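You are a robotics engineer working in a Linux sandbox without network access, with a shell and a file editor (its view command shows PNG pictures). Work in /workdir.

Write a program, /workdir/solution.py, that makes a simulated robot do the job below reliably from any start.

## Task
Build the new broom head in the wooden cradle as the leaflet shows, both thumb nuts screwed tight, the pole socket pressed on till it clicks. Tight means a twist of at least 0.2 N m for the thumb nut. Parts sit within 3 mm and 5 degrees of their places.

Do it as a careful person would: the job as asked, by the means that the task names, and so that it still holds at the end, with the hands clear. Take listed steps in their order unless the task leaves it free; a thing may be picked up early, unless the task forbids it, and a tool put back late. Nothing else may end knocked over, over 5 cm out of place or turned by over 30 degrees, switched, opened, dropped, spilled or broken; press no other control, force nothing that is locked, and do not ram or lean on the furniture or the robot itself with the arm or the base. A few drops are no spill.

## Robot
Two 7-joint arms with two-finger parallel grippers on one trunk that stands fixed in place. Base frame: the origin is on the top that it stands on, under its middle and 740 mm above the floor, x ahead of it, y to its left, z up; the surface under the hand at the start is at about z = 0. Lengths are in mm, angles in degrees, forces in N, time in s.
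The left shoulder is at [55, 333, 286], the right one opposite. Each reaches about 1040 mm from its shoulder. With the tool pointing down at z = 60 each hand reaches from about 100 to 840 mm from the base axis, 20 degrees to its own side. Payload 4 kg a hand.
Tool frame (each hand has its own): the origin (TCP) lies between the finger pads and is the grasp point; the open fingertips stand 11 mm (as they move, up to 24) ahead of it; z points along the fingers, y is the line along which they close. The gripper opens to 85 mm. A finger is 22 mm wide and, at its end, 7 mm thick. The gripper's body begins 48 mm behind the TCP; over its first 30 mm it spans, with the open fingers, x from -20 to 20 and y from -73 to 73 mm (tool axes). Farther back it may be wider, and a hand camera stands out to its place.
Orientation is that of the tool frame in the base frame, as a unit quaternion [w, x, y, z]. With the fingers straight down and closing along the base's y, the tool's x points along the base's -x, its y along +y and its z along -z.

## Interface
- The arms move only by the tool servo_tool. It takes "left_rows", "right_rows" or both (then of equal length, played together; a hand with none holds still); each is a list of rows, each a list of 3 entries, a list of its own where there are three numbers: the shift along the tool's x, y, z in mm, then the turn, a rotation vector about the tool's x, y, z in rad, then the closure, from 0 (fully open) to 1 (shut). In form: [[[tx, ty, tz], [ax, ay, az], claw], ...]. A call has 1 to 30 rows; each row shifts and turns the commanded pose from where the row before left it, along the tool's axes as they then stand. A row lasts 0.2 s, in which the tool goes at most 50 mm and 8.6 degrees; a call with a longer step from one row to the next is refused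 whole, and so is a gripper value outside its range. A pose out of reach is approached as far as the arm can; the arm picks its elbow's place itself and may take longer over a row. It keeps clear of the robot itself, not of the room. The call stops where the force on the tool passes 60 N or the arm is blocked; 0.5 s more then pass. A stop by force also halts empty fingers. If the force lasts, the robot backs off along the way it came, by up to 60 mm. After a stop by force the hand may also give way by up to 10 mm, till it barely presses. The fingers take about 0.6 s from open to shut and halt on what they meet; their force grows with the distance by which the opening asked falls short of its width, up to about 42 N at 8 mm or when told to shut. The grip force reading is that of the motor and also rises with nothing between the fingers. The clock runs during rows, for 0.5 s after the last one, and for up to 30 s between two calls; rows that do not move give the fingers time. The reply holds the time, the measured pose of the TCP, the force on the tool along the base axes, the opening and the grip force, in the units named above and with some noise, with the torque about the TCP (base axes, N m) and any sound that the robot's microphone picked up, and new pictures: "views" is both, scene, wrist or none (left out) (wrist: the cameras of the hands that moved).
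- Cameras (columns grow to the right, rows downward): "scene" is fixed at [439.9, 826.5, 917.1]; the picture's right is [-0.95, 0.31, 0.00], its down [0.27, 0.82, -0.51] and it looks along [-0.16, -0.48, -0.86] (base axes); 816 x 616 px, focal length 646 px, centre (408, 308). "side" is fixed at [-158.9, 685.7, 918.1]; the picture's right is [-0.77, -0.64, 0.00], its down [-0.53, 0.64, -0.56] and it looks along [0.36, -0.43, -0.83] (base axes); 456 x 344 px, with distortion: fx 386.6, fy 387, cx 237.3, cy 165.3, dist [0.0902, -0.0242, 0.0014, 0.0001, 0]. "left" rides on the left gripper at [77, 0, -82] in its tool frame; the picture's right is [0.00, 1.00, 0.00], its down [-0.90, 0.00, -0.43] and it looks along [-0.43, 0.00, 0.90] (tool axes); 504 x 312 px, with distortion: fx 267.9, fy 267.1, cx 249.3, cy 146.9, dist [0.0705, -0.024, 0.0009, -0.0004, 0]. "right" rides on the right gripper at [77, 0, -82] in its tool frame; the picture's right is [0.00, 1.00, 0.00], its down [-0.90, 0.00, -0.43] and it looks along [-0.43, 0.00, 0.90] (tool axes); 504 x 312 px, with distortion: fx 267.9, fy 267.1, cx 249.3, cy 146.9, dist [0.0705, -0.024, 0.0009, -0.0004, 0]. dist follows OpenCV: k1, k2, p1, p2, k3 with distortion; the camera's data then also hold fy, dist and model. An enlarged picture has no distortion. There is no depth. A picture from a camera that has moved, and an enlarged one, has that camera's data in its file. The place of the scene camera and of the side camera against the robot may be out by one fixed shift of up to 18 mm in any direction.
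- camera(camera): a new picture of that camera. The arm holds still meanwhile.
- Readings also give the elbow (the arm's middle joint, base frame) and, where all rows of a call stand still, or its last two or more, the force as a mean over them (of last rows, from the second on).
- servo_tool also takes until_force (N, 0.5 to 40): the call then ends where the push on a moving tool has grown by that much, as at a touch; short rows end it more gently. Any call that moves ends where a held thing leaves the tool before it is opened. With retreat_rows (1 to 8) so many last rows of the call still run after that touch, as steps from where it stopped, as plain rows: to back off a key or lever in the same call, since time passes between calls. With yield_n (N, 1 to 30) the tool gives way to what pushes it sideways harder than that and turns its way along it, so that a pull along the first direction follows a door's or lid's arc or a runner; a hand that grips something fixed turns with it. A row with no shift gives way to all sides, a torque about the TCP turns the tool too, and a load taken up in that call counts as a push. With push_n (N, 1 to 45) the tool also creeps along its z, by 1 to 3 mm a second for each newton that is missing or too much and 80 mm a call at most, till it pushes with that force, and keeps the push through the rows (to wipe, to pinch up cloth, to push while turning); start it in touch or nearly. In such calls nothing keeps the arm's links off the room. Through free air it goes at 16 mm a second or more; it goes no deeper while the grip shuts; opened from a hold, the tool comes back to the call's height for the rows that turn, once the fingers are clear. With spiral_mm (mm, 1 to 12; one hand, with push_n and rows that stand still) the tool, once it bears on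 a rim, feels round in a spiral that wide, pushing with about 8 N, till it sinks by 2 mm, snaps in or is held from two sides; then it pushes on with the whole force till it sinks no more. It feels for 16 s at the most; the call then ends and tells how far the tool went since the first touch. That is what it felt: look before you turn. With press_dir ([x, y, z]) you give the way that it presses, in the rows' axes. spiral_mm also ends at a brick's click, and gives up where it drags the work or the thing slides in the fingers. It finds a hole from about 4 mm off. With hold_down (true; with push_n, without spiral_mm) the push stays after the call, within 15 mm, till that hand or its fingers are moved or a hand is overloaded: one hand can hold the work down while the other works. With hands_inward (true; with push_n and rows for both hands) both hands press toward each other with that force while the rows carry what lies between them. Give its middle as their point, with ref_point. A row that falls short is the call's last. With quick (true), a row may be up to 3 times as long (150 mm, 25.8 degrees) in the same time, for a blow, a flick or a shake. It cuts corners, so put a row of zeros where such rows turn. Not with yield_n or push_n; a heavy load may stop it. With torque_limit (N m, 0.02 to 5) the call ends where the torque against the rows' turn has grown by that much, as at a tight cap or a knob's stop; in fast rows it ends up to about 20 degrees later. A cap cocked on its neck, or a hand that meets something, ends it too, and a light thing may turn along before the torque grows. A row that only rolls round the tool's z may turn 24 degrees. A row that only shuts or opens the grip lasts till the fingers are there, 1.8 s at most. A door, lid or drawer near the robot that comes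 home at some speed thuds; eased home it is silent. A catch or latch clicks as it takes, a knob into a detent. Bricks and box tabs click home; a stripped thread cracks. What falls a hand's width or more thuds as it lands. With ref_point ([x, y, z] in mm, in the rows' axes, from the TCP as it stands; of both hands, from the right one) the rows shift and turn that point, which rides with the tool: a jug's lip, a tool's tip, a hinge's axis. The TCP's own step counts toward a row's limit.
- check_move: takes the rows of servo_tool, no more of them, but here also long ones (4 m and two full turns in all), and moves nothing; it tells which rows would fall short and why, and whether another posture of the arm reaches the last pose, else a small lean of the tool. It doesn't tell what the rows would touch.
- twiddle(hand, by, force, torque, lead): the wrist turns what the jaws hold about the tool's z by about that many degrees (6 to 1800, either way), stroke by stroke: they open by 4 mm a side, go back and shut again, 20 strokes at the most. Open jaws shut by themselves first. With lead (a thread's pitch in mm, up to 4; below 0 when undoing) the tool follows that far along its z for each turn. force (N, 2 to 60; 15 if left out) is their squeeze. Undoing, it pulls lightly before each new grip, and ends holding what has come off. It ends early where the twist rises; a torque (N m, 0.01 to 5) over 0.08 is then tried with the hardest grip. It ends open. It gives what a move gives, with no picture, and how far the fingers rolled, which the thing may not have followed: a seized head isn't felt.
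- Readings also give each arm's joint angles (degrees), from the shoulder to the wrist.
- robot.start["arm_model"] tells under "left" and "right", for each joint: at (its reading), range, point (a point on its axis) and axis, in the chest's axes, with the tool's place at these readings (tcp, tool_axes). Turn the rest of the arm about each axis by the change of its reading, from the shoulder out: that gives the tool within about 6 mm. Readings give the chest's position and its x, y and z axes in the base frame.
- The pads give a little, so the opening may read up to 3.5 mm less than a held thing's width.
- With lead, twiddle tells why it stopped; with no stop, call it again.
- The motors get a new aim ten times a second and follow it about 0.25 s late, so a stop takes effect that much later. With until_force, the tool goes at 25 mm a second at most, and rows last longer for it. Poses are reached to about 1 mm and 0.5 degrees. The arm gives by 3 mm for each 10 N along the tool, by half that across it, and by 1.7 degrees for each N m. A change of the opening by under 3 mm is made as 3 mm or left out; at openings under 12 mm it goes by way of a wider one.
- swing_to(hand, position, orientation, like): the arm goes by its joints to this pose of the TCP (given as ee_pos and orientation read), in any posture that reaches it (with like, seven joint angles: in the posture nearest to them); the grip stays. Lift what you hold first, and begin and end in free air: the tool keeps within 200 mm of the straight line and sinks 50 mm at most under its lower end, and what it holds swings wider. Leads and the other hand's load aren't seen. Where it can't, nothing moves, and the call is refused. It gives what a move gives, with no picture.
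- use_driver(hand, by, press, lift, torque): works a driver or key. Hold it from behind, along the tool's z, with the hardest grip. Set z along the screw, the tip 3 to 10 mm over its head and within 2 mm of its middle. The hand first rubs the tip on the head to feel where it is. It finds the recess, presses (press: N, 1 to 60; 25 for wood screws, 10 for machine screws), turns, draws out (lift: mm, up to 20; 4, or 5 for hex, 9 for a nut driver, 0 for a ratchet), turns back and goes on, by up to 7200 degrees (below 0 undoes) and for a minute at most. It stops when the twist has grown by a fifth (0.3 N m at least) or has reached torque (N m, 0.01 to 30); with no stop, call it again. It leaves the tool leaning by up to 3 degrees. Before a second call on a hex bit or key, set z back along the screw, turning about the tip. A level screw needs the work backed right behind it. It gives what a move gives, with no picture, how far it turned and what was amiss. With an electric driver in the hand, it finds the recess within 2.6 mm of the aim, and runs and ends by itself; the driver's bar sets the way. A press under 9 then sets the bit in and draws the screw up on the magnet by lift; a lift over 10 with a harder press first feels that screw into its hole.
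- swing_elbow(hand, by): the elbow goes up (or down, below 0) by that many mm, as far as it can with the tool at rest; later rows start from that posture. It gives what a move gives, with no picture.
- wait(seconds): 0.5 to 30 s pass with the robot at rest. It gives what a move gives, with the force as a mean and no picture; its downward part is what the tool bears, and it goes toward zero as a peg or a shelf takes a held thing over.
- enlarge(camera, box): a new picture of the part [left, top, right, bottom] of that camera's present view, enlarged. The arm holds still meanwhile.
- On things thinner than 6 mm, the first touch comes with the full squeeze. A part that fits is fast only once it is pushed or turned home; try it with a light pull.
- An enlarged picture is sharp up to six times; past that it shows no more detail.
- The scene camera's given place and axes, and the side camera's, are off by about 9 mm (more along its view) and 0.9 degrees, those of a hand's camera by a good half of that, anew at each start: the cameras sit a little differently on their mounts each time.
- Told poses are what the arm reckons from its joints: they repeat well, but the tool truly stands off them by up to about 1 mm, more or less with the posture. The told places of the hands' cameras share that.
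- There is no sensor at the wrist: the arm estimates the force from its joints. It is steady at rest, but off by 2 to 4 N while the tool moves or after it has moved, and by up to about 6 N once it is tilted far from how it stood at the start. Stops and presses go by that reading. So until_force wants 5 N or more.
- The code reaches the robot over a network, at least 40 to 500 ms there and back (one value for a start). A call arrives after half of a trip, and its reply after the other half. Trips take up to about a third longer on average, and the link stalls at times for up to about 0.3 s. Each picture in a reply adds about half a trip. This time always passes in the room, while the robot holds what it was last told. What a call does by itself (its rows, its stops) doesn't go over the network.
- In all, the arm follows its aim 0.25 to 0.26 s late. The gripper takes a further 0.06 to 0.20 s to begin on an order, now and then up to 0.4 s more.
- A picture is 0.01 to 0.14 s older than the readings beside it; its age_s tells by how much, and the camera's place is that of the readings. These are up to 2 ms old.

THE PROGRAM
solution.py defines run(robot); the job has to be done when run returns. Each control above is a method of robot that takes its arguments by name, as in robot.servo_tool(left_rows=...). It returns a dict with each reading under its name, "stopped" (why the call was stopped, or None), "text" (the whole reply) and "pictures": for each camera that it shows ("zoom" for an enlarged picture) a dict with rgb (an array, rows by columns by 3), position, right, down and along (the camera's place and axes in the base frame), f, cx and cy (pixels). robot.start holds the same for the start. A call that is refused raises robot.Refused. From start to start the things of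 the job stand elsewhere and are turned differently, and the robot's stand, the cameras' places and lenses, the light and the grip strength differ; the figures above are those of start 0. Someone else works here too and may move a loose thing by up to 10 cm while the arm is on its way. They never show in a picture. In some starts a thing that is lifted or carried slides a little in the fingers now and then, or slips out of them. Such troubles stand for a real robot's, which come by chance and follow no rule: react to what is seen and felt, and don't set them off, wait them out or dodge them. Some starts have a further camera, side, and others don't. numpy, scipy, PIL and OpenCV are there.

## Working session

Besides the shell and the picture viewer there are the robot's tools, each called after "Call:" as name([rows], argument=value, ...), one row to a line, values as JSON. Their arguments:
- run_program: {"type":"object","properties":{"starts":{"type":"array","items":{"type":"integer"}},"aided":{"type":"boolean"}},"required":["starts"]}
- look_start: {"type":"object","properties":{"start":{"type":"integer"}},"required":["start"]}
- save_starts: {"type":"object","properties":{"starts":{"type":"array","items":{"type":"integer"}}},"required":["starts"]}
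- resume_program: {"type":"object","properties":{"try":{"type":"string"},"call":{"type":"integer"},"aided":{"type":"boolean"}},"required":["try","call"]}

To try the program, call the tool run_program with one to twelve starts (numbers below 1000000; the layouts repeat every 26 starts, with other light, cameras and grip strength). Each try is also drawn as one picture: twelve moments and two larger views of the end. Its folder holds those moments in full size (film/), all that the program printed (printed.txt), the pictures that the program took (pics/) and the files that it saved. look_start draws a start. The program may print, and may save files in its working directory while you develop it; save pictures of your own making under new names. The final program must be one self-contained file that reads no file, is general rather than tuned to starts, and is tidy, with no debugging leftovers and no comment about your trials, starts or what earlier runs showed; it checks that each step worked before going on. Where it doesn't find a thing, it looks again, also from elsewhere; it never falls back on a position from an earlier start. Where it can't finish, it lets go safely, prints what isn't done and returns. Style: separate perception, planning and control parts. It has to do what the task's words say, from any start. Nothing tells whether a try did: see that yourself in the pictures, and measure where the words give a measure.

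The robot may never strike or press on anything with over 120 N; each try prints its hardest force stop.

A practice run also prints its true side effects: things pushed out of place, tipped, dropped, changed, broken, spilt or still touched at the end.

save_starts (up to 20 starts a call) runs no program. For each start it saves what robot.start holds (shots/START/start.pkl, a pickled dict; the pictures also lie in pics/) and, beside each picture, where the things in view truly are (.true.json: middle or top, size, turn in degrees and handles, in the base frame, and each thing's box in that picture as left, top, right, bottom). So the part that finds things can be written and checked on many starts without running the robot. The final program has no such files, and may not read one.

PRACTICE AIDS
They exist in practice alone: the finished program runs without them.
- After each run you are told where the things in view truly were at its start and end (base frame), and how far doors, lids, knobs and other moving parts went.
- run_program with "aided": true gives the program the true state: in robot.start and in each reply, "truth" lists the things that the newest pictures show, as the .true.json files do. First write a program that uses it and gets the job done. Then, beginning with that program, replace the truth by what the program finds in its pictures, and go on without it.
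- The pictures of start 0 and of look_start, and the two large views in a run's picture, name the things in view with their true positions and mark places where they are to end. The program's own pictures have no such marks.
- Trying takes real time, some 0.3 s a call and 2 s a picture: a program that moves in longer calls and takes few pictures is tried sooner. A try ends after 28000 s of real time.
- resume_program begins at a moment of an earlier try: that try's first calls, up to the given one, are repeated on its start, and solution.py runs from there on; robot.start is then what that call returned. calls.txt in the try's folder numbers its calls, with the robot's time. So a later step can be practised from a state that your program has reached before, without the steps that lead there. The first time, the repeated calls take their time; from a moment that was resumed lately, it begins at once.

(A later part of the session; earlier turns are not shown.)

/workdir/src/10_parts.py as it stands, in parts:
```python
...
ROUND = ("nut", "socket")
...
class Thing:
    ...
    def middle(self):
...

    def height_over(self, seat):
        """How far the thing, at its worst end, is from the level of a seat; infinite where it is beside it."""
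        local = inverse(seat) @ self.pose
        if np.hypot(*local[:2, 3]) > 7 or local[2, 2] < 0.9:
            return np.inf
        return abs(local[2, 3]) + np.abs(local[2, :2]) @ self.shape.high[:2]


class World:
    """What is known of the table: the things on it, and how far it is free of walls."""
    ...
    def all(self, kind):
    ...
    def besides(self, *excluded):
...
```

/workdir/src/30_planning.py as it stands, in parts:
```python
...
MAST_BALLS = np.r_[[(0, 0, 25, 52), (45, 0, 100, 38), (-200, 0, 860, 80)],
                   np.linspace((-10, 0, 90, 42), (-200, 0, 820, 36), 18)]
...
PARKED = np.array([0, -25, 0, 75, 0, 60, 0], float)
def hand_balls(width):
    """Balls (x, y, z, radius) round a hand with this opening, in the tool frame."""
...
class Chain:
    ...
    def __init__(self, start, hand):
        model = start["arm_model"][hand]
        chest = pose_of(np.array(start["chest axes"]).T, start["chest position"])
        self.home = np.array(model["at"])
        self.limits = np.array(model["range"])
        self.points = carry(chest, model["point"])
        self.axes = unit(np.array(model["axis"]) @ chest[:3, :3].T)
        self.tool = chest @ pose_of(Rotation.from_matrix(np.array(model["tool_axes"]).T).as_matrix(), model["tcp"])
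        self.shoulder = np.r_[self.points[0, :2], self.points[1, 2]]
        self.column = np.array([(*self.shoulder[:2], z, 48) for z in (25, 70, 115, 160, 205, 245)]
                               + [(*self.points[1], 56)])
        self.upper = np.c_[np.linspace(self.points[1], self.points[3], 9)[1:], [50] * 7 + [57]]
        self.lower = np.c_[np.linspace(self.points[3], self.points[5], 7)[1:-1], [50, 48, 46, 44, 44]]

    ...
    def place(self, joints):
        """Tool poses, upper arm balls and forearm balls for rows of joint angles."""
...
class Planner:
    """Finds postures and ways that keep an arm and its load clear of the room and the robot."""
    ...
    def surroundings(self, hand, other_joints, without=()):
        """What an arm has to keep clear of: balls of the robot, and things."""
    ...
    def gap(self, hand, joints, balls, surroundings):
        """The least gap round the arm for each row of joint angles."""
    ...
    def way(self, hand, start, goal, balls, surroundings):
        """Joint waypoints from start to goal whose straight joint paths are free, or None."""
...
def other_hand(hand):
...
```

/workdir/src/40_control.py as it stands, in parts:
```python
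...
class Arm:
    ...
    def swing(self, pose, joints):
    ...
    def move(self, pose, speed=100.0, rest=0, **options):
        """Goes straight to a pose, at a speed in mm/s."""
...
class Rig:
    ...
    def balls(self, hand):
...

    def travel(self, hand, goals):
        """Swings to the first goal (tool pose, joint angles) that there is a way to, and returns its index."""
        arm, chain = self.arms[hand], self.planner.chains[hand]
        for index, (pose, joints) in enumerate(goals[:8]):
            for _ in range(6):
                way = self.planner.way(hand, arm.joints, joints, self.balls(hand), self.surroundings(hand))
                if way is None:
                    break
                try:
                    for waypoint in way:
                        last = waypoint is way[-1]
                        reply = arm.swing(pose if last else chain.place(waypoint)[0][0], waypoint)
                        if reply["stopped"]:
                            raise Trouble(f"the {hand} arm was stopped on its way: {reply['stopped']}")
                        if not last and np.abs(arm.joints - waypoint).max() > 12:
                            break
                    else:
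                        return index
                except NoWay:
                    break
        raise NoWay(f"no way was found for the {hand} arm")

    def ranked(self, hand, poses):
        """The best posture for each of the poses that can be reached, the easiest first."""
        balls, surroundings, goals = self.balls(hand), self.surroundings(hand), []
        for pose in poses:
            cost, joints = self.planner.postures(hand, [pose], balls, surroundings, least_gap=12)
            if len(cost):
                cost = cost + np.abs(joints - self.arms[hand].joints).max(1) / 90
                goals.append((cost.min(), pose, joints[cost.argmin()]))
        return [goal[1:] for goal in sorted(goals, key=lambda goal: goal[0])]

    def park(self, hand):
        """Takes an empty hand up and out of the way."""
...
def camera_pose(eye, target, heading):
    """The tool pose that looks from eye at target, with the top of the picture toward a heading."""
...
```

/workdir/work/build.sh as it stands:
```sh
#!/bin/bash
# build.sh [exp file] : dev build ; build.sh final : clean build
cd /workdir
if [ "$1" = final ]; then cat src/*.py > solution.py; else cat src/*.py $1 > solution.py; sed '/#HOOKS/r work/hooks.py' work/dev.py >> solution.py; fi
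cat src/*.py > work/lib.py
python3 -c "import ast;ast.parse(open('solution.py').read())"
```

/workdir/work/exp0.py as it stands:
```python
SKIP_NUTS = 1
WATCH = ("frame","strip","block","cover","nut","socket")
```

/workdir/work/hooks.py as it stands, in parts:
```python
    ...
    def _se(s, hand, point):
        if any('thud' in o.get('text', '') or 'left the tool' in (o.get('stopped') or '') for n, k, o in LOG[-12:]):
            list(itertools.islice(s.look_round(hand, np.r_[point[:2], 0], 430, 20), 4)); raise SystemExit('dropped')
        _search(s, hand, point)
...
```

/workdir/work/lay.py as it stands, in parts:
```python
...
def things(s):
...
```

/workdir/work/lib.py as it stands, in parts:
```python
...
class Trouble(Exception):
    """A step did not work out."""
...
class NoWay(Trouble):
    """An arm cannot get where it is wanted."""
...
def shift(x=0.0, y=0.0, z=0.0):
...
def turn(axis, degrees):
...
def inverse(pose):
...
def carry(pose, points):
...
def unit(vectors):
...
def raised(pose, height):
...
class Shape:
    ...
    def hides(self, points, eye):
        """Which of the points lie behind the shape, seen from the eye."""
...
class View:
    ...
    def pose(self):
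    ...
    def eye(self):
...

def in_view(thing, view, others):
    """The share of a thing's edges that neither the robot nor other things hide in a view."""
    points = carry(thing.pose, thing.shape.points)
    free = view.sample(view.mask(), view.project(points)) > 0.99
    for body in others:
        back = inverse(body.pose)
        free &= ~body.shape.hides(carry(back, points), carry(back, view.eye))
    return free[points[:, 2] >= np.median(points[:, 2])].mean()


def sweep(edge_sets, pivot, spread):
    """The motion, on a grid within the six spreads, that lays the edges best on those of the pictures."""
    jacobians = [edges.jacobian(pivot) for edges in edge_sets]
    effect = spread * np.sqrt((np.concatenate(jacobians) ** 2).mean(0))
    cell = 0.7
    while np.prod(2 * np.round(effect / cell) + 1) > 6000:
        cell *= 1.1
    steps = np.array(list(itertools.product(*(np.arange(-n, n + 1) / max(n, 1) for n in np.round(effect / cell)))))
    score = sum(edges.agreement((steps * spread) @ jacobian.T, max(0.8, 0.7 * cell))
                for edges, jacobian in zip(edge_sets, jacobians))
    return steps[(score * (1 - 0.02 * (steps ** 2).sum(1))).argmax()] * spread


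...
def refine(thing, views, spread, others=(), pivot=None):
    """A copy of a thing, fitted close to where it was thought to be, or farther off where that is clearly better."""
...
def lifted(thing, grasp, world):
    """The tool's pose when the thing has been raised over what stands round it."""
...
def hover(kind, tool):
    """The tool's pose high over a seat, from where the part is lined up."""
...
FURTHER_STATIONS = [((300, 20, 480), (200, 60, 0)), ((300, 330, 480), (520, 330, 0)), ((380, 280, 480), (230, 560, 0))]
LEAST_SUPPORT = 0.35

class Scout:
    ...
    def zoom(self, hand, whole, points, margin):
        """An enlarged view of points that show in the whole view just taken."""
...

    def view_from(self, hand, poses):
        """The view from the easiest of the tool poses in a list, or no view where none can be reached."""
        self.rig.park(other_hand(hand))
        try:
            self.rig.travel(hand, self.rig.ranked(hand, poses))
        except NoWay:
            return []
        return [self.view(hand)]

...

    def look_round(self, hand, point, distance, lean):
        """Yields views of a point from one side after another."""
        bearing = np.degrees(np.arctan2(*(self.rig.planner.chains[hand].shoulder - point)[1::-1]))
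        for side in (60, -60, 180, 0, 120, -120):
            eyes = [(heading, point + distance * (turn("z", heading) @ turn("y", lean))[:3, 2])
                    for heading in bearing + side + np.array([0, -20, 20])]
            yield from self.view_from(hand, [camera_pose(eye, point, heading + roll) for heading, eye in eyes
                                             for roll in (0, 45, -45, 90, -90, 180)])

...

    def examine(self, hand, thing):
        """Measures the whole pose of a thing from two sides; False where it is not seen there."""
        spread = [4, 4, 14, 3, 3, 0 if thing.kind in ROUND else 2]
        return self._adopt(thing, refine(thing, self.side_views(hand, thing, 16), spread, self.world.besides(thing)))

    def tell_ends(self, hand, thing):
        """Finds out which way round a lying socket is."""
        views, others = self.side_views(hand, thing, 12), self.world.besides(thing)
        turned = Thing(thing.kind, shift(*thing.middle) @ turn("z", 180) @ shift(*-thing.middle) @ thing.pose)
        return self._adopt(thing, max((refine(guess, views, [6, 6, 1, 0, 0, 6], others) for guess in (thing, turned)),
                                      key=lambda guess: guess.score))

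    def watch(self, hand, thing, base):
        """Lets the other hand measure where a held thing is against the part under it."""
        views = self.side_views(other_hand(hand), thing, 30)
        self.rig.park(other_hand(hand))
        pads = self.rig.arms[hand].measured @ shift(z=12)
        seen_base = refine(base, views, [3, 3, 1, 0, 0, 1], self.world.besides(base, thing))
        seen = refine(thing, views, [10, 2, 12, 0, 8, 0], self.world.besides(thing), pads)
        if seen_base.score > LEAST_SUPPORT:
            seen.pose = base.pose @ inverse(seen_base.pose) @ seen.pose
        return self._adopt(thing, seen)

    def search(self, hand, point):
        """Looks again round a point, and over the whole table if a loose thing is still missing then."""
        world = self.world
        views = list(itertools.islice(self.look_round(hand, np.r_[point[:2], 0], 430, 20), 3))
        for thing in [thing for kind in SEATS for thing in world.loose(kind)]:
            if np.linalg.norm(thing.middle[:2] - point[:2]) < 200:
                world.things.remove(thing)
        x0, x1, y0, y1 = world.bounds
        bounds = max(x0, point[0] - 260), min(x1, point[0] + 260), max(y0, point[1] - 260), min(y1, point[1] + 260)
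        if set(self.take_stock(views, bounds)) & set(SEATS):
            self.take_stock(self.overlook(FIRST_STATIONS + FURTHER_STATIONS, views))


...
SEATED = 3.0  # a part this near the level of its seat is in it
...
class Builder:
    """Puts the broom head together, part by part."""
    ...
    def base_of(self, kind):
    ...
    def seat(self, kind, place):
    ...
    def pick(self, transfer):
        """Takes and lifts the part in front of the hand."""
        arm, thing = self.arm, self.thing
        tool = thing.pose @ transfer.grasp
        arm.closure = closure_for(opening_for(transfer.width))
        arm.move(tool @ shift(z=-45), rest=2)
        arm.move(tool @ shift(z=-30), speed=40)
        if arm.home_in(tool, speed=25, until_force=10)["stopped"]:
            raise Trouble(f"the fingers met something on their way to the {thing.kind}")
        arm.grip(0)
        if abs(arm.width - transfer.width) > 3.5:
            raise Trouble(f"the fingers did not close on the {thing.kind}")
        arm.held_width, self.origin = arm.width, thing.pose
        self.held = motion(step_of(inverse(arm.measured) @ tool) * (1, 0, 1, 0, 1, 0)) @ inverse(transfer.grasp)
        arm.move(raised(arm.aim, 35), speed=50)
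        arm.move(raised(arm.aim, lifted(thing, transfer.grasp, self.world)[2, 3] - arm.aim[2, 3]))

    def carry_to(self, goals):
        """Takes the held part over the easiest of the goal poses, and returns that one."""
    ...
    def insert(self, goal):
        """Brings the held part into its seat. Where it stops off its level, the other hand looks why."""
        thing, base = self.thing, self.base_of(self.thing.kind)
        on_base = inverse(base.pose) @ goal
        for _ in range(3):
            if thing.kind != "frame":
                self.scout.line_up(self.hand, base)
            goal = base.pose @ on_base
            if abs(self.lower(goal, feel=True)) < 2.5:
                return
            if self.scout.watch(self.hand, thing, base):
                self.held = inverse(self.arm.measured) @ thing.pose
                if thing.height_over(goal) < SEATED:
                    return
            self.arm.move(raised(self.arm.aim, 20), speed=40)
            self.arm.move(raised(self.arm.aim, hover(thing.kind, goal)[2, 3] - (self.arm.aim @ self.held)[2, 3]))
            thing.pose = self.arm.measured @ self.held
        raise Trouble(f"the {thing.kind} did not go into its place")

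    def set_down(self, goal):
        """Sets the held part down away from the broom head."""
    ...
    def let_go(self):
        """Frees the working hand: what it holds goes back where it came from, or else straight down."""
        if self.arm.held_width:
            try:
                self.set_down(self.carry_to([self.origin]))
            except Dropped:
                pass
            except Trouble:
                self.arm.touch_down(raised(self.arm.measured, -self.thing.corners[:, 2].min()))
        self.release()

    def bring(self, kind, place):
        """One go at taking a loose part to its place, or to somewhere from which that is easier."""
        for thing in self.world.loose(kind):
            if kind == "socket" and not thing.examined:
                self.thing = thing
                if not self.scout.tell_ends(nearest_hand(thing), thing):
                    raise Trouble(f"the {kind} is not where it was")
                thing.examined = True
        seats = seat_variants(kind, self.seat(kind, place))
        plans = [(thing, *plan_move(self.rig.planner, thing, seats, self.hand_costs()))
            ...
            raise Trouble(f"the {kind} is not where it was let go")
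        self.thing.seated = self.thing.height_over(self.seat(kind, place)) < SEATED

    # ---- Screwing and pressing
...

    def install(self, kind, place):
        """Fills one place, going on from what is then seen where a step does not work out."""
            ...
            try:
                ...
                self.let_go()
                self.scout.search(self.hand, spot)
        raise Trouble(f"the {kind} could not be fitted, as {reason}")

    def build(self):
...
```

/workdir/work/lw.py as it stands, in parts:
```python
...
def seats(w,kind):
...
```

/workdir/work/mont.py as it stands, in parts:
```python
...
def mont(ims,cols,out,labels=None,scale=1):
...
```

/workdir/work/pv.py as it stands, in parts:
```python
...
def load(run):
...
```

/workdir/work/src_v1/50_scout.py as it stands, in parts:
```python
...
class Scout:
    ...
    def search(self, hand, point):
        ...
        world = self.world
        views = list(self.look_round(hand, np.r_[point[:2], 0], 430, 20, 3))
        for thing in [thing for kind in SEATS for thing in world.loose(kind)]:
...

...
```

```bash
cd /workdir; cut -c1-200 runs/015_start2/notes.txt | sed 's/take_stock missing/ts/' | head -90
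```

```text
[16] ts [] le0.22 ca0.18 cr0.28 fr0.22 co0.24 st0.27 st0.00 bl0.23 bl0.20 bl0.16 bl0.14 bl0.00 so0.27 nu0.35 nu0.24
[45] ts [] cr0.28 le0.28 ca0.24 fr0.54 co0.41 st0.36 st0.00 bl0.35 bl0.34 bl0.34 bl0.33 bl0.00 so0.46 nu0.61 nu0.56
[47] inspect frame l True sup 0.82 mid [398.6 386.   24.5] moved [ 0.   1.5  0.   0.  -0.  -0. ] TRUE-EST [0.4 0.  0.5]
[49] inspect frame l True sup 0.78 mid [398.9 385.3  24.5] moved [-0.6 -0.4  0.   0.  -0.   0. ] TRUE-EST [0.1 0.7 0.5]
[55] pick left cost 1.8 tilt 15 w 56.2 t 143
[59] touch_down err [ 0.5 -0.4  0.2] F [-0.9, -1.9, -1.5]
[66] watch frame l True sup 0.86 mid [301.4 309.9  98.4] moved [ 0.3 -1.  -0.3 -0.   0.1  0.1] TRUE-EST [-1.4  0.1  0.6]
[75] examine frame l True sup 0.80 mid [299.8 310.   98.4] moved [ 0.   1.7 -0.   0.3  0.  -0.2] TRUE-EST [0.2 0.  0.6]
[75] bring ----- seated True h 0.2 real 238
[78] inspect strip l True sup 0.77 mid [353.3 681.3  49.8] moved [-0.4  0.3 -0.   0.  -0.  -0.3] TRUE-EST [-1.3  0.7  0.2]
[80] inspect strip l True sup 0.81 mid [353.  682.6  49.8] moved [ 1.3  0.2 -0.   0.  -0.   0. ] TRUE-EST [-1.  -0.6  0.2]
[86] pick left cost 0.2 tilt 0 w 9.4 t 200
[89] line_up frame l None sup 0.76 mid [299.9 310.9  98.4] moved [ 1.  -0.1  0.  -0.   0.   0.1] TRUE-EST [ 0.1 -0.9  0.6]
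[93] touch_down err [-0.  -0.9  1.6] F [-3.6, 0.4, -1.7]
[104] watch strip l True sup 0.69 mid [300.4 310.2  64.3] moved [ 0.7 -0.6 -0.5  0.  -0.  -0.1] TRUE-EST [-0.4 -1.2  0.7]
[114] examine strip l True sup 0.85 mid [299.9 310.   65. ] moved [ 0.1 -0.1  0.7 -0.8 -0.4  0.1] TRUE-EST [ 0.1 -1.  -1. ]
[114] bring ----- seated True h 1.9 real 350
[117] inspect block l True sup 0.89 mid [256.9 633.9  49.8] moved [ 0.3  0.4 -0.   0.   0.  -0.5] TRUE-EST [0.1 0.1 0.2]
[120] inspect block l True sup 0.86 mid [256.7 634.   49.8] moved [0.1 0.2 0.  0.  0.  0.1] TRUE-EST [ 0.3 -0.   0.2]
[126] pick left cost 0.0 tilt 0 w 10.1 t 274
[128] line_up frame l None sup 0.82 mid [299.5 310.   98.4] moved [-1.   0.4 -0.   0.  -0.  -0. ] TRUE-EST [0.5 0.  0.6]
[132] touch_down err [0.4 0.1 0.5] F [-1.8, 0.0, 1.1]
[142] watch TROUBLE no way was found for the right arm
[142] bring TROUBLE no way was found for the right arm
[143]    311s/436 swing l [376.2, 321.4, 152.3] w 0.0 j7 -104.9 F[-1.7, -2.4, -1.2] M[0.28, -0.16, 0.0]  stopped (left hand): the held thing left the tool; the commanded pose is now the measured one
[146] let_go 1
[155] ts [] cr0.28 le0.28 ca0.24 co0.41 st0.00 bl0.35 bl0.34 bl0.34 bl0.00 fr0.82 st0.85 bl0.09 so0.53 nu0.64 nu0.30
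[158] inspect block l True sup 0.88 mid [201.3 626.9  49.8] moved [ 0.4  0.5  0.  -0.   0.  -0.5] TRUE-EST [-0.3  0.1  0.2]
[161] inspect block l True sup 0.87 mid [201.3 626.7  49.8] moved [-0.2 -0.   0.   0.   0.   0.1] TRUE-EST [-0.3  0.3  0.2]
[167] pick left cost 0.0 tilt 0 w 10.1 t 350
[169] line_up frame l None sup 0.36 mid [300.8 311.4  98.4] moved [ 1.5 -1.3  0.   0.  -0.  -0. ] TRUE-EST [ 44.2 -19.4 -48.4]
[172] touch_down err [-0.3 -0.2 48.4] F [-2.6, -1.5, 0.8]
[173] feel_round [ -1.8   2.4 -56.1]
[174] touch_down err [ 0.   0.8 -7.7] F [-1.7, -0.7, -1.5]
[186] watch block l False sup 0.00 mid [315.1 268.2  55.6] moved [0. 0. 0. 0. 0. 0.] TRUE-EST [-1.1 -1.2  0.4]
[189] line_up frame l None sup 0.34 mid [300.8 311.4  98.4] moved [0. 0. 0. 0. 0. 0.] TRUE-EST [ 56.2 -17.4 -50.4]
[193] touch_down err [ 0.6 -0.3  7.6] F [-2.0, -2.4, 0.2]
[194] feel_round [ -2.4   1.9 -15.2]
[195] touch_down err [ 0.8  0.3 -7.8] F [-1.6, -2.6, 10.8]
[207] watch block l False sup 0.00 mid [316.3 267.1  55.5] moved [0. 0. 0. 0. 0. 0.] TRUE-EST [ 1.7 -1.1  0.5]
[210] line_up frame l None sup 0.34 mid [300.8 311.4  98.4] moved [0. 0. 0. 0. 0. 0.] TRUE-EST [ 56.2 -17.4 -50.4]
[214] touch_down err [-0.8 -1.3 -7.7] F [-1.5, 0.4, 0.6]
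[225] watch block l False sup 0.00 mid [316.6 263.8  55.6] moved [0. 0. 0. 0. 0. 0.] TRUE-EST [ 0.4 -0.8  0.4]
[227] bring TROUBLE the block did not go into its place
[232] touch_down err [ 0.3  0.4 -0.3] F [-3.1, 0.3, 1.4]
[235] let_go 1
[241] ts [] cr0.28 le0.28 ca0.24 co0.41 st0.00 bl0.35 bl0.34 bl0.00 fr0.34 st0.85 bl0.09 bl0.00 so0.49 nu0.64 nu0.62
[244] inspect block l True sup 0.88 mid [269.4 534.6  49.8] moved [ 0.4  0.5 -0.  -0.   0.  -0.3] TRUE-EST [-0.4  0.4  0.2]
[247] inspect block l True sup 0.86 mid [269.3 534.8  49.8] moved [ 0.2  0.1 -0.   0.   0.   0.2] TRUE-EST [-0.3  0.2  0.2]
[253] pick left cost 0.0 tilt 0 w 10.1 t 570
[256] line_up frame l None sup 0.34 mid [300.8 311.4  98.4] moved [0. 0. 0. 0. 0. 0.] TRUE-EST [ 56.2 -17.4 -50.4]
[260] touch_down err [ 0.   0.5 -7.4] F [-2.3, 1.3, 3.8]
[273] watch block l False sup 0.00 mid [317.5 266.   55.9] moved [0. 0. 0. 0. 0. 0.] TRUE-EST [ 0.5 -1.   0.1]
[276] line_up frame l None sup 0.35 mid [300.8 311.4  98.4] moved [0. 0. 0. 0. 0. 0.] TRUE-EST [ 56.2 -17.4 -50.4]
[280] touch_down err [-0.7 -0.2 -7.3] F [-2.1, -1.6, -0.7]
[291] watch block l False sup 0.00 mid [316.4 264.9  56. ] moved [0. 0. 0. 0. 0. 0.] TRUE-EST [ 0.6  0.1 -0. ]
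[294] line_up frame l None sup 0.33 mid [300.8 311.4  98.4] moved [0. 0. 0. 0. 0. 0.] TRUE-EST [ 56.2 -17.4 -50.4]
[298] touch_down err [-0.7  0.3 -7.5] F [-2.2, -1.3, 4.6]
[311] watch block l False sup 0.00 mid [316.3 265.5  55.8] moved [0. 0. 0. 0. 0. 0.] TRUE-EST [ 1.7 -0.5  0.2]
[313] bring TROUBLE the block did not go into its place
[319] touch_down err [ 0.3 -0.6  0.3] F [-1.7, -1.2, 0.2]
[322] let_go 1
[328] ts [] cr0.28 le0.28 ca0.24 co0.41 st0.00 bl0.34 bl0.00 fr0.33 st0.85 bl0.09 bl0.00 bl0.00 so0.52 nu0.63 nu0.61
[331] inspect block l False sup 0.34 mid [284.3 488.5  49.8] moved [0. 0. 0. 0. 0. 0.] TRUE-EST [-14.3  46.5   0.2]
[331] bring TROUBLE the block is not where it was
[333] let_go 1
[339] ts [] cr0.28 le0.28 ca0.24 co0.41 st0.00 bl0.00 fr0.33 st0.85 so0.52 nu0.63 nu0.61 bl0.40 bl0.37 bl0.36 bl0.12
[342] inspect block l True sup 0.52 mid [400.2 277.7  49.8] moved [ 0.1 -0.9 -0.  -0.   0.   0. ] TRUE-EST [ 13.8  13.3 -15.8]
[345] inspect block l True sup 0.52 mid [404.4 271.1  49.8] moved [-7.5  2.2  0.   0.   0.  -1.7] TRUE-EST [  9.6  19.9 -15.8]
[349] pick TROUBLE the fingers did not close on the block
[349] bring TROUBLE the fingers did not close on the block
[352] let_go 1
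[358] ts [] cr0.28 le0.28 ca0.24 co0.41 st0.00 bl0.00 fr0.33 st0.85 nu0.63 bl0.40 bl0.37 bl0.36 bl0.09 so0.52 nu0.64
[361] inspect block l True sup 0.87 mid [202.2 627.1  49.8] moved [-0.2  0.3 -0.  -0.  -0.  -0.1] TRUE-EST [-0.2 -0.1  0.2]
[364] inspect block l True sup 0.85 mid [201.9 627.5  49.8] moved [ 0.4  0.3 -0.   0.   0.   0.1] TRUE-EST [ 0.1 -0.5  0.2]
[370] pick left cost 0.0 tilt 0 w 10.1 t 804
[372] line_up frame l None sup 0.34 mid [300.8 311.4  98.4] moved [0. 0. 0. 0. 0. 0.] TRUE-EST [ 56.2 -17.4 -50.4]
[376] touch_down err [-0.5  0.2 -7.7] F [-0.9, -1.2, 2.9]
[388] watch block l False sup 0.00 mid [316.6 265.5  55.6] moved [0. 0. 0. 0. 0. 0.] TRUE-EST [ 1.4 -0.5  0.4]
[391] line_up frame l None sup 0.33 mid [300.8 311.4  98.4] moved [0. 0. 0. 0. 0. 0.] TRUE-EST [ 56.2 -17.4 -50.4]
[395] touch_down err [-0.3 -0.1 -7.6] F [-2.0, 0.5, -0.6]
[406] watch block l False sup 0.00 mid [316.9 265.1  55.7] moved [0. 0. 0. 0. 0. 0.] TRUE-EST [ 0.1 -0.1  0.3]
[409] line_up frame l None sup 0.36 mid [300.4 311.6  98.4] moved [ 0.2  0.4  0.  -0.   0.   0.9] TRUE-EST [ 56.6 -17.6 -50.4]
[413] touch_down err [ 0.2 -0.  -7.4] F [-1.4, -0.7, 3.5]
[426] watch block l False sup 0.00 mid [317.9 265.4  55.9] moved [0. 0. 0. 0. 0. 0.] TRUE-EST [ 0.1 -0.4  0.1]
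[428] bring TROUBLE the block did not go into its place
[433] touch_down err [-0.2  0.5  6.3] F [-2.8, -0.3, -0.9]
[434] feel_round [-1.2  2.1 -0.5]
[435] touch_down err [ 0.2 -0.1  5.8] F [-4.3, -0.9, 0.3]
[438] let_go 1
```

View /workdir/runs/015_start2/film.png

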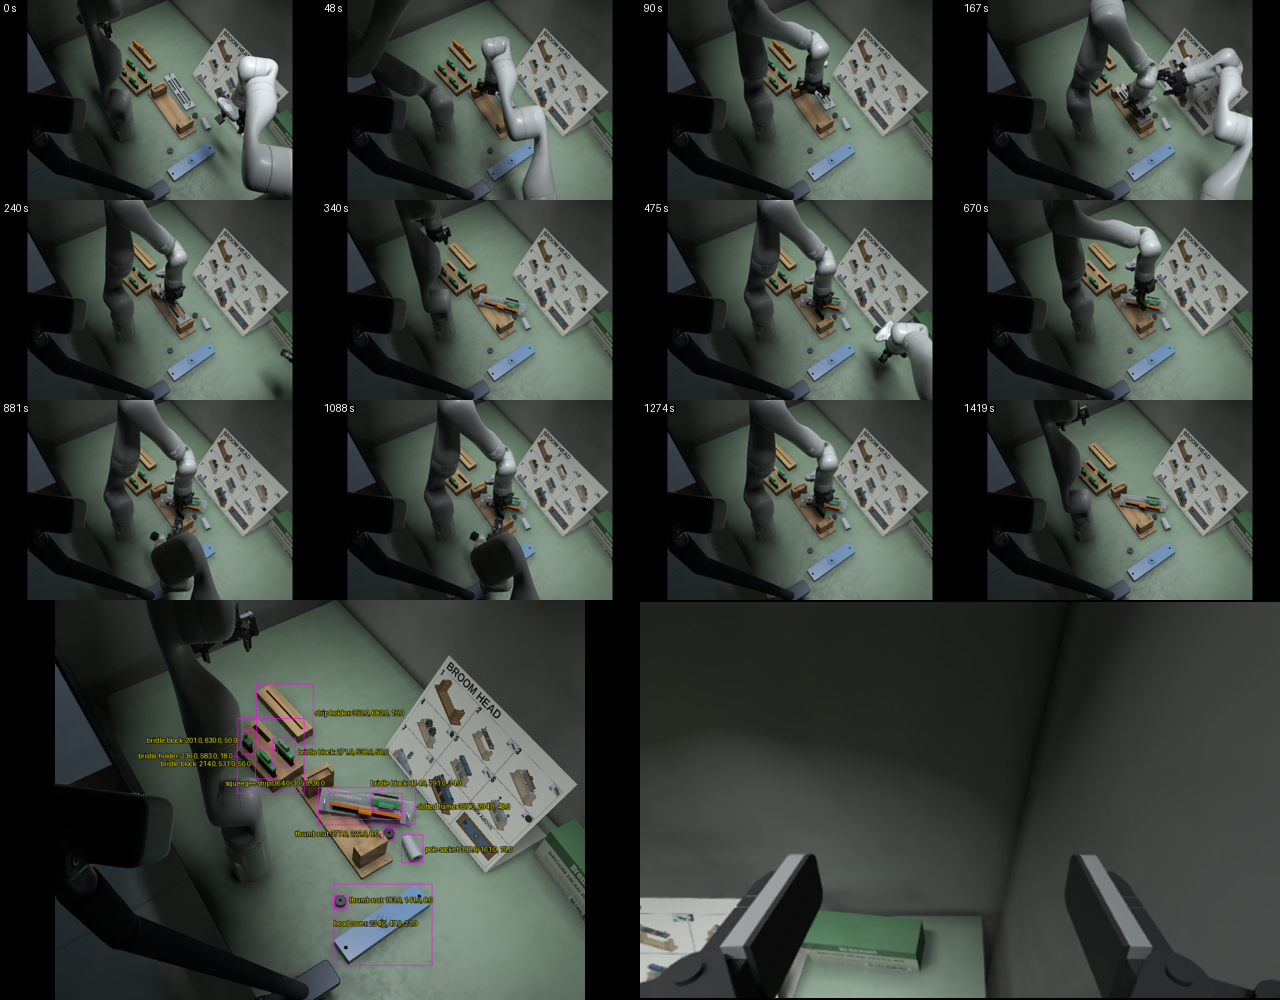

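```bash
cd /workdir/work; cat > st.py <<'E'
from pv import *
def state(run,i):
    L,S=pickle.load(open(f'/workdir/runs/{run}/log.pkl','rb'));st=L[0][2];R=dict(st)
    for n,k,o in L[:i+1]: R.update(o)
    s=S[i+1] if i+1 in S else S[i];w=World(st);w.left,w.right,w.back,w.floor=s['room']
    for k,p,se in s['things']: w.things.append(Thing(k,p));w.things[-1].seated=se
    return L,R,w,Planner(st,w)
E
cat > a.py <<'E'
from st import *
L,R,w,pl=state('015_start2',142)
for i in range(132,143):
    n,k,o=L[i]
    if 'clock' in o: print(i,n,k.get('hand'),o['right_ee_pos'],o['right_joint angles'],np.round(k.get('like',0)))
sur=pl.surroundings('right',R['left_joint angles']);b=hand_balls(85);j=np.array(R['right_joint angles'])
print(pl.gap('right',np.array([j,PARKED]),b,sur))
for t in range(5):
    t0=time.time();r=pl.way('right',j,PARKED,b,sur);print(r is not None and len(r),time.time()-t0)
E
python3 a.py
```

```text
132 servo_tool None [413.8, -328.7, 763.5] [0.2, -25.1, 0.1, 75.1, 0.0, 59.9, 0.1] 0
133 swing_to right [549.7, -110.6, 517.6] [9.2, 11.1, -7.5, 64.8, -14.4, 75.0, -34.0] [ 10.  11.  -6.  65. -15.  75. -34.]
134 swing_to right [404.5, 205.5, 178.8] [40.6, 55.9, -8.6, 48.3, -22.0, 82.3, -75.1] [ 40.  56. -10.  47. -21.  83. -76.]
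137 swing_to right [516.1, 271.3, 195.1] [57.7, 42.0, 7.8, 83.7, -20.4, 10.6, -8.1] [ 57.  42.   7.  83. -19.  11. -10.]
138 swing_to right [493.1, 168.4, 142.9] [68.3, 40.9, 16.6, 110.5, -26.8, -20.6, 21.8] [ 68.  41.  16. 110. -28. -20.  23.]
139 swing_to right [474.1, 5.9, 181.6] [79.0, 39.4, 25.7, 137.0, -37.2, -51.0, 55.6] [ 79.  40.  25. 137. -38. -51.  56.]
140 swing_to right [219.1, 177.5, 152.2] [94.9, 36.6, 10.7, 137.3, -28.2, -50.2, 70.4] [ 94.  37.  10. 137. -28. -50.  71.]
[36.68 12.37]
4 0.6309361457824707
False 1.6273863315582275
2 1.444711685180664
3 1.2590322494506836
False 1.6065502166748047
```

```bash
cd /workdir; cat > work/sub.py <<'E'
def sub(f,a,b):
    f='/workdir/src/'+[n for n in __import__('os').listdir('/workdir/src') if n.startswith(f)][0]
    s=open(f).read(); assert s.count(a)==1,(f,a,s.count(a)); open(f,'w').write(s.replace(a,b))
def cut(f,a,b,new):
    """replace from a up to (not including) b"""
    f='/workdir/src/'+[n for n in __import__('os').listdir('/workdir/src') if n.startswith(f)][0]
    s=open(f).read(); assert s.count(a)==1,(f,a,s.count(a)); i=s.index(a); j=s.index(b,i+1) if b else len(s); open(f,'w').write(s[:i]+new+s[j:])
E
cd work; python3 - <<'E'
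from sub import *
cut('40','    def travel(self','    def ranked(','''    def _follow(self, hand, pose, joints):
        """Swings to a goal, planning anew where the arm takes another posture; False where there is no way."""
        arm, chain = self.arms[hand], self.planner.chains[hand]
        for _ in range(6):
            way = self.planner.way(hand, arm.joints, joints, self.balls(hand), self.surroundings(hand))
            for waypoint in way or ():
                last = waypoint is way[-1]
                try:
                    reply = arm.swing(pose if last else chain.place(waypoint)[0][0], waypoint)
                except NoWay:
                    return False
                if reply["stopped"]:
                    raise Trouble(f"the {hand} arm was stopped on its way")
                if last:
                    return True
                if np.abs(arm.joints - waypoint).max() > 12:
                    break
            if way is None:
                break
        return False

    def travel(self, hand, goals):
        """Swings to the first goal (tool pose, joint angles) that there is a way to, and returns its index."""
        for index in itertools.islice(itertools.cycle(range(min(len(goals), 6))), 12):
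            if self._follow(hand, *goals[index]):
                return index
        raise NoWay(f"no way was found for the {hand} arm")

''')
sub('40','def ranked(self, hand, poses):','def ranked(self, hand, poses, least_gap):')
sub('40','surroundings, least_gap=12)','surroundings, least_gap)')
sub('50','def view_from(self, hand, poses):','def view_from(self, hand, poses, least_gap=12):')
sub('50','self.rig.ranked(hand, poses))','self.rig.ranked(hand, poses, least_gap))')
cut('50','    def look_round(','    def examine(','''    def look_round(self, hand, point, distance, lean, count, thing=None):
        """Yields up to count views of a point from well apart, the easiest first; the thing must show in them."""
        self.rig.park(other_hand(hand))
        other = self.rig.arms[other_hand(hand)]
        robot = np.r_[MAST_BALLS, self.rig.planner.body(other.hand, other.joints, other.width)]
        eyes = {heading: point + distance * (turn("z", heading) @ turn("y", lean))[:3, 2]
                for heading in range(0, 360, 20)}
        if thing:
            shares = {heading: in_sight(thing, eye, self.world.besides(thing), robot) for heading, eye in eyes.items()}
            eyes = {heading: eye for heading, eye in eyes.items() if shares[heading] > 0.5 * max(shares.values())}
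        for _ in range(count):
            poses = [camera_pose(eye, point, heading + roll) for heading, eye in eyes.items()
                     for roll in (0, 45, -45, 90, -90, 180)]
            for view in self.view_from(hand, poses, least_gap=22):
                side = unit((view.eye - point)[:2])
                eyes = {heading: eye for heading, eye in eyes.items() if unit((eye - point)[:2]) @ side < 0.3}
                yield view

    def side_views(self, hand, thing, distance, margin):
        """Enlarged views of a thing from two sides."""
        return [self.zoom(hand, whole, thing.corners, margin)
                for whole in self.look_round(hand, thing.middle, distance, 50, 2, thing)]

''')
sub('50','refine(thing, self.side_views(hand, thing, 16), spread, self.world.besides(thing)))','refine(thing, views, spread, self.world.besides(thing)))')
sub('50','        spread = [4, 4, 14, 3, 3, 0 if thing.kind in ROUND else 2]\n','        views, spread = self.side_views(hand, thing, 280, 16), [4, 4, 14, 3, 3, 0 if thing.kind in ROUND else 2]\n')
sub('50','self.side_views(hand, thing, 12)','self.side_views(hand, thing, 280, 12)')
sub('50','self.side_views(other_hand(hand), thing, 30)','self.side_views(other_hand(hand), thing, 360, 30)')
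sub('50','list(itertools.islice(self.look_round(hand, np.r_[point[:2], 0], 430, 20), 3))','list(self.look_round(hand, np.r_[point[:2], 0], 430, 20, 3))')
sub('50','LEAST_SUPPORT = 0.35','LEAST_SUPPORT = 0.42')
cut('20','def in_view(','def sweep(','''def in_sight(thing, eye, others, balls):
    """The share of the upper half of a thing that neither other things nor the balls hide from an eye."""
    points = carry(thing.pose, thing.shape.points)
    points = points[points[:, 2] >= np.median(points[:, 2])][::3]
    rays, to_balls = unit(eye - points), balls[:, :3] - points[:, None]
    along = np.clip(np.einsum("pbk,pk->pb", to_balls, rays), 0, np.linalg.norm(eye - thing.middle))
    free = (np.linalg.norm(to_balls - along[..., None] * rays[:, None], axis=-1) > balls[:, 3]).all(1)
    for body in others:
        back = inverse(body.pose)
        free &= ~body.shape.hides(carry(back, points), carry(back, eye))
    return free.mean()


''')
sub('10','''    def height_over(self''','''    def level(self, height):
        """Stands the thing upright at a height, where it is."""
        heading = np.degrees(np.arctan2(self.pose[1, 0], self.pose[0, 0]))
        self.pose = shift(*self.middle[:2], height) @ turn("z", heading)

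    def height_over(self''')
sub('60','''        arm.move(raised(arm.aim, 35), speed=50)
        arm.move(raised(arm.aim, lifted(thing, transfer.grasp, self.world)[2, 3] - arm.aim[2, 3]))
''','''        self.lift()

    def lift(self):
        """Raises the held part straight up, over what stands round it."""
        arm, thing = self.arm, self.thing
        thing.pose = arm.aim @ self.held
        top = lifted(thing, inverse(self.held), self.world)
        arm.move(raised(arm.aim, 35), speed=50)
        arm.move(top)
        thing.pose = arm.aim @ self.held
''')
sub('60','''            self.arm.move(raised(self.arm.aim, 20), speed=40)
            self.arm.move(raised(self.arm.aim, hover(thing.kind, goal)[2, 3] - (self.arm.aim @ self.held)[2, 3]))
            thing.pose = self.arm.measured @ self.held
''','''            self.lift()
''')
sub('60','''                self.set_down(self.carry_to([self.origin]))''','''                self.lift()
                self.set_down(self.carry_to([self.origin]))''')
sub('60','''        self.thing.seated = self.thing.height_over(self.seat(kind, place)) < SEATED
''','''        self.thing.seated = self.thing.height_over(seats[0]) < SEATED
        if self.thing.seated and kind not in ROUND:
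            self.thing.level(seats[0][2, 3])
''')
sub('60','''                self.scout.search(self.hand, spot)
''','''                self.scout.search(self.hand, spot)
                self.check_base(kind)
''')
sub('60','''    def install(self''','''    def check_base(self, kind):
        base = self.base_of(kind)
        known = base.pose
        if not self.scout.examine(self.hand, base) or base.height_over(known) > 2 * SEATED:
            raise Trouble(f"the {base.kind} is no longer in its place")
        base.pose = known

    def install(self''')
E
cat >> hooks.py <<'E'
if globals().get('MAX_TROUBLES'):
    _lg = Builder.let_go; _N = []
    def _lg2(s):
        _N.append(1)
        if len(_N) > MAX_TROUBLES: raise SystemExit('too many troubles')
        _lg(s)
    Builder.let_go = _lg2
E
sed -i 's/list(itertools.islice(s.look_round(hand, np.r_\[point\[:2\], 0\], 430, 20), 4))/list(s.look_round(hand, np.r_[point[:2], 0], 430, 20, 3))/' hooks.py
printf 'SKIP_NUTS = 1\nMAX_TROUBLES = 3\nSTOP_AT_DROP = 1\nWATCH = ("frame","strip","block","cover","nut","socket")\n' > exp0.py; ./build.sh work/exp0.py
cat > nn.py <<'E'
"""compact notes"""
import sys,re
for r in sys.argv[1:]:
    print('==',r); out=''
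    for l in open(f'/workdir/runs/{r}/notes.txt'):
        l=l.strip(); m=re.match(r'\[(\d+)\] +(\w+) (.*)',l)
        if not m: print(l); continue
        i,w,rest=m.groups(); te=re.search(r'TRUE-EST \[(.*)\]',rest); e=''
        if te:
            v=[float(x) for x in te[1].split()]; e='e%.1f'%max(map(abs,v)) if max(map(abs,v))<1.95 else 'E'+str(v).replace(' ','')
        if 'TROUBLE' in rest: out+=f' [{i}]{w} {rest}' if w!='bring' or rest not in out else ''
        elif w in('inspect','line_up','examine','tell_ends','watch'):
            p=rest.split(); out+=f" {w[:2]}{'' if p[2]!='False' else '!'}{p[4][1:]}{e}"
        elif w=='touch_down': out+=' td'+re.search(r'err \[(.*?)\]',rest)[1].split()[2]
        elif w=='feel_round': out+=' ~'
        elif w=='pick': p=rest.split(); out+=f' pick[{i}]{p[0][0]}{p[4]}'
        elif w in('bring','fasten'): out+=' '+rest.replace('----- ','').replace('seated ','').replace('real ','r')+'\n'
        elif w=='take_stock': out+=f' ts[{i}]'+(rest if 'missing []' not in rest else '')+('\n' if int(i)<60 else '')
        elif w=='let_go': out+=' letgo'
        else: out+=' {'+l[:230]+'}'
    print(out)
E
```

```text
(no output)
```

Call:
run_program(starts=[7], aided=true)

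```text
start 7: the program crashed; ended at 494 s after 249 calls; force stops 0; side effects: none; picture: runs/016_start7/film.png
truly, at the start (base frame, mm): slotted frame middle [417.0, -57.0, 25.0], turned -83.0 degrees; bristle block middle [223.0, 256.0, 50.0], turned -73.0 degrees; bristle block middle [277.0, 272.0, 50.0], turned -73.0 degrees; bristle block middle [253.0, 160.0, 50.0], turned -73.0 degrees; bristle block middle [306.0, 177.0, 50.0], turned -73.0 degrees; squeegee strip middle [421.0, 267.0, 50.0], turned -91.0 degrees; head cover middle [318.0, -391.0, 23.0], turned -1.0 degrees; thumb nut middle [534.0, -331.0, 8.0], turned -78.0 degrees; thumb nut middle [427.0, -286.0, 8.0], turned -48.0 degrees; pole socket middle [341.0, -293.0, 15.0], turned -113.0 degrees; leaflet middle [612.0, -52.0, 133.0], turned -91.0 degrees; strip holder middle [420.0, 267.0, 15.0], turned -91.0 degrees; refill carton middle [660.0, -530.0, 60.0], turned -96.0 degrees; bristle holder middle [265.0, 216.0, 18.0], turned -73.0 degrees
truly, at the end (base frame, mm): slotted frame middle [301.0, -89.0, 99.0], turned -90.0 degrees; bristle block middle [318.0, -43.0, 64.0], turned -90.0 degrees; bristle block middle [152.0, -105.0, 6.0], turned 14.0 degrees; bristle block middle [284.0, -136.0, 64.0], turned -90.0 degrees; bristle block middle [318.0, -135.0, 64.0], turned -90.0 degrees; squeegee strip middle [301.0, -88.0, 64.0], turned 90.0 degrees; head cover middle [318.0, -391.0, 23.0], turned -1.0 degrees; thumb nut middle [534.0, -331.0, 8.0], turned -78.0 degrees; thumb nut middle [427.0, -286.0, 8.0], turned -48.0 degrees; pole socket middle [341.0, -293.0, 15.0], turned -113.0 degrees; bristle holder middle [265.0, 216.0, 18.0], turned -73.0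 degrees
dropped
```

```bash
cd /workdir; python3 work/nn.py 016_start7
```

```text
== 016_start7
[240]    483s/798 swing r [208.7, 29.4, 204.0] w 0.0 j7 36.2 F[0.7, 0.3, -0.1] M[-0.07, 0.22, 0.02]  stopped (right hand): the held thing left the tool; the commanded pose is now the measured one heard: thud
 ts[15]
 ts[41]
 in.82e0.5 in.84e0.6 pick[51]l0 td0.5 wa.78e1.7 ex.89e0.3 True h 0.0 r192
 in.79e0.9 in.83e1.1 pick[82]l0 li.70e0.5 td0.6 wa.78e1.7 ex.87e0.8 True h 0.0 r277
 in.81e0.3 in.87e0.5 pick[117]l0 li.70e1.1 td0.9 wa.74e1.0 ex.77e0.8 True h 0.0 r419
 in.88e0.3 in.85e0.6 pick[155]l15 li.79e0.6 td18.3 ~ td6.6 ~ td6.3 wa.62E[-0.6,-2.2,0.7] ex.70e0.4 True h 0.0 r614
 in.85e0.5 in.84e0.4 pick[201]r0 li.75e0.5 td11.9 ~ td0.1 wa.56E[2.4,2.5,0.4] ex.72e0.3 True h 0.0 r774
 in.87e0.8 in.86e0.8 pick[239]r0 [240]bring TROUBLE the part slipped out of the fingers letgo
```

```bash
cd /workdir/work; cat > a.py <<'E'
from st import *
L,S=pickle.load(open('/workdir/runs/016_start7/log.pkl','rb'));R=dict(L[0][2]);rows=[]
for i,(n,k,o) in enumerate(L[1:],1):
    if n=='swing_to' and 'clock' in L[i-1][2]:
        h=k['hand'];d=np.linalg.norm(np.subtract(o[h+'_ee_pos'],R[h+'_ee_pos']));dj=np.abs(np.subtract(o[h+'_joint angles'],R[h+'_joint angles'])).max()
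        rows.append((d,dj,o['clock']-R['clock'],i))
    R.update(o)
rows.sort(key=lambda r:r[2])
for r in rows[:22]+rows[-3:]: print(np.round(r,1),end=' ')
print()
for i in range(236,243):
    n,k,o=L[i];print(i,n,o['clock'],o['right_ee_pos'],o['right_gripper_width'],k.get('position'),[(t['centre'],t['tilt']) for t in o.get('truth',[]) if t['name']=='bristle block' and t['centre'][2]!=64])
E
python3 a.py; python3 - <<'E'
import sys; sys.path.insert(0,'/workdir/work')
from pv import *
L,views,_=load('016_start7')
vs=[v for v in views if v.i>240]
mont([v.rgb[...,::-1] for v in vs],3,'/workdir/work/m.png',[v.i for v in vs],1)
E
```

```text
[123.8  12.4   1.4  52. ] [163.3  15.1   1.6 203. ] [359.6  26.3   1.9  30. ] [ 81.7  16.2   1.9 244. ] [ 74.7  20.    2.  156. ] [122.6  26.4   2.1  84. ] [199.4  27.4   2.2   2. ] [113.5  27.2   2.2  66. ] [230.6  36.7   2.3 157. ] [179.8  31.1   2.3 215. ] [115.8  29.    2.3 222. ] [118.7  33.    2.4 100. ] [108.5  33.4   2.4 141. ] [296.4  36.5   2.4 171. ] [277.8  34.    2.5 176. ] [481.5  37.3   2.5 190. ] [329.8  42.8   2.6 133. ] [362.6  25.1   2.6  29. ] [411.4  41.1   2.6  10. ] [141.4  32.8   2.6 180. ] [174.4  33.4   2.6 202. ] [366.6  44.4   2.7 172. ] [250.3  91.9   4.8 128. ] [493.8  95.5   6.4  83. ] [425.  139.9   7.8   1. ] 
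236 servo_tool 476.3 [276.0, 272.2, 102.8] 26.4 None [([277.0, 272.0, 50.0], 0)]
237 servo_tool 477.5 [276.0, 272.2, 103.0] 9.9 None [([276.0, 272.0, 50.0], 1)]
238 servo_tool 478.9 [276.5, 272.3, 137.4] 9.9 None [([277.0, 272.0, 84.0], 1)]
239 servo_tool 479.9 [275.9, 272.2, 158.5] 9.9 None [([276.0, 272.0, 105.0], 1)]
240 swing_to 483.4 [208.7, 29.4, 204.0] 0.0 [208.8129720888825, 29.62935644658876, 203.4959810331198] [([152.0, -105.0, 7.0], 87)]
241 servo_tool 484.3 [208.7, 29.5, 204.0] 16.1 None [([152.0, -105.0, 6.0], 87)]
242 servo_tool 485.6 [217.0, 31.4, 238.1] 16.1 None [([152.0, -105.0, 6.0], 87)]
```

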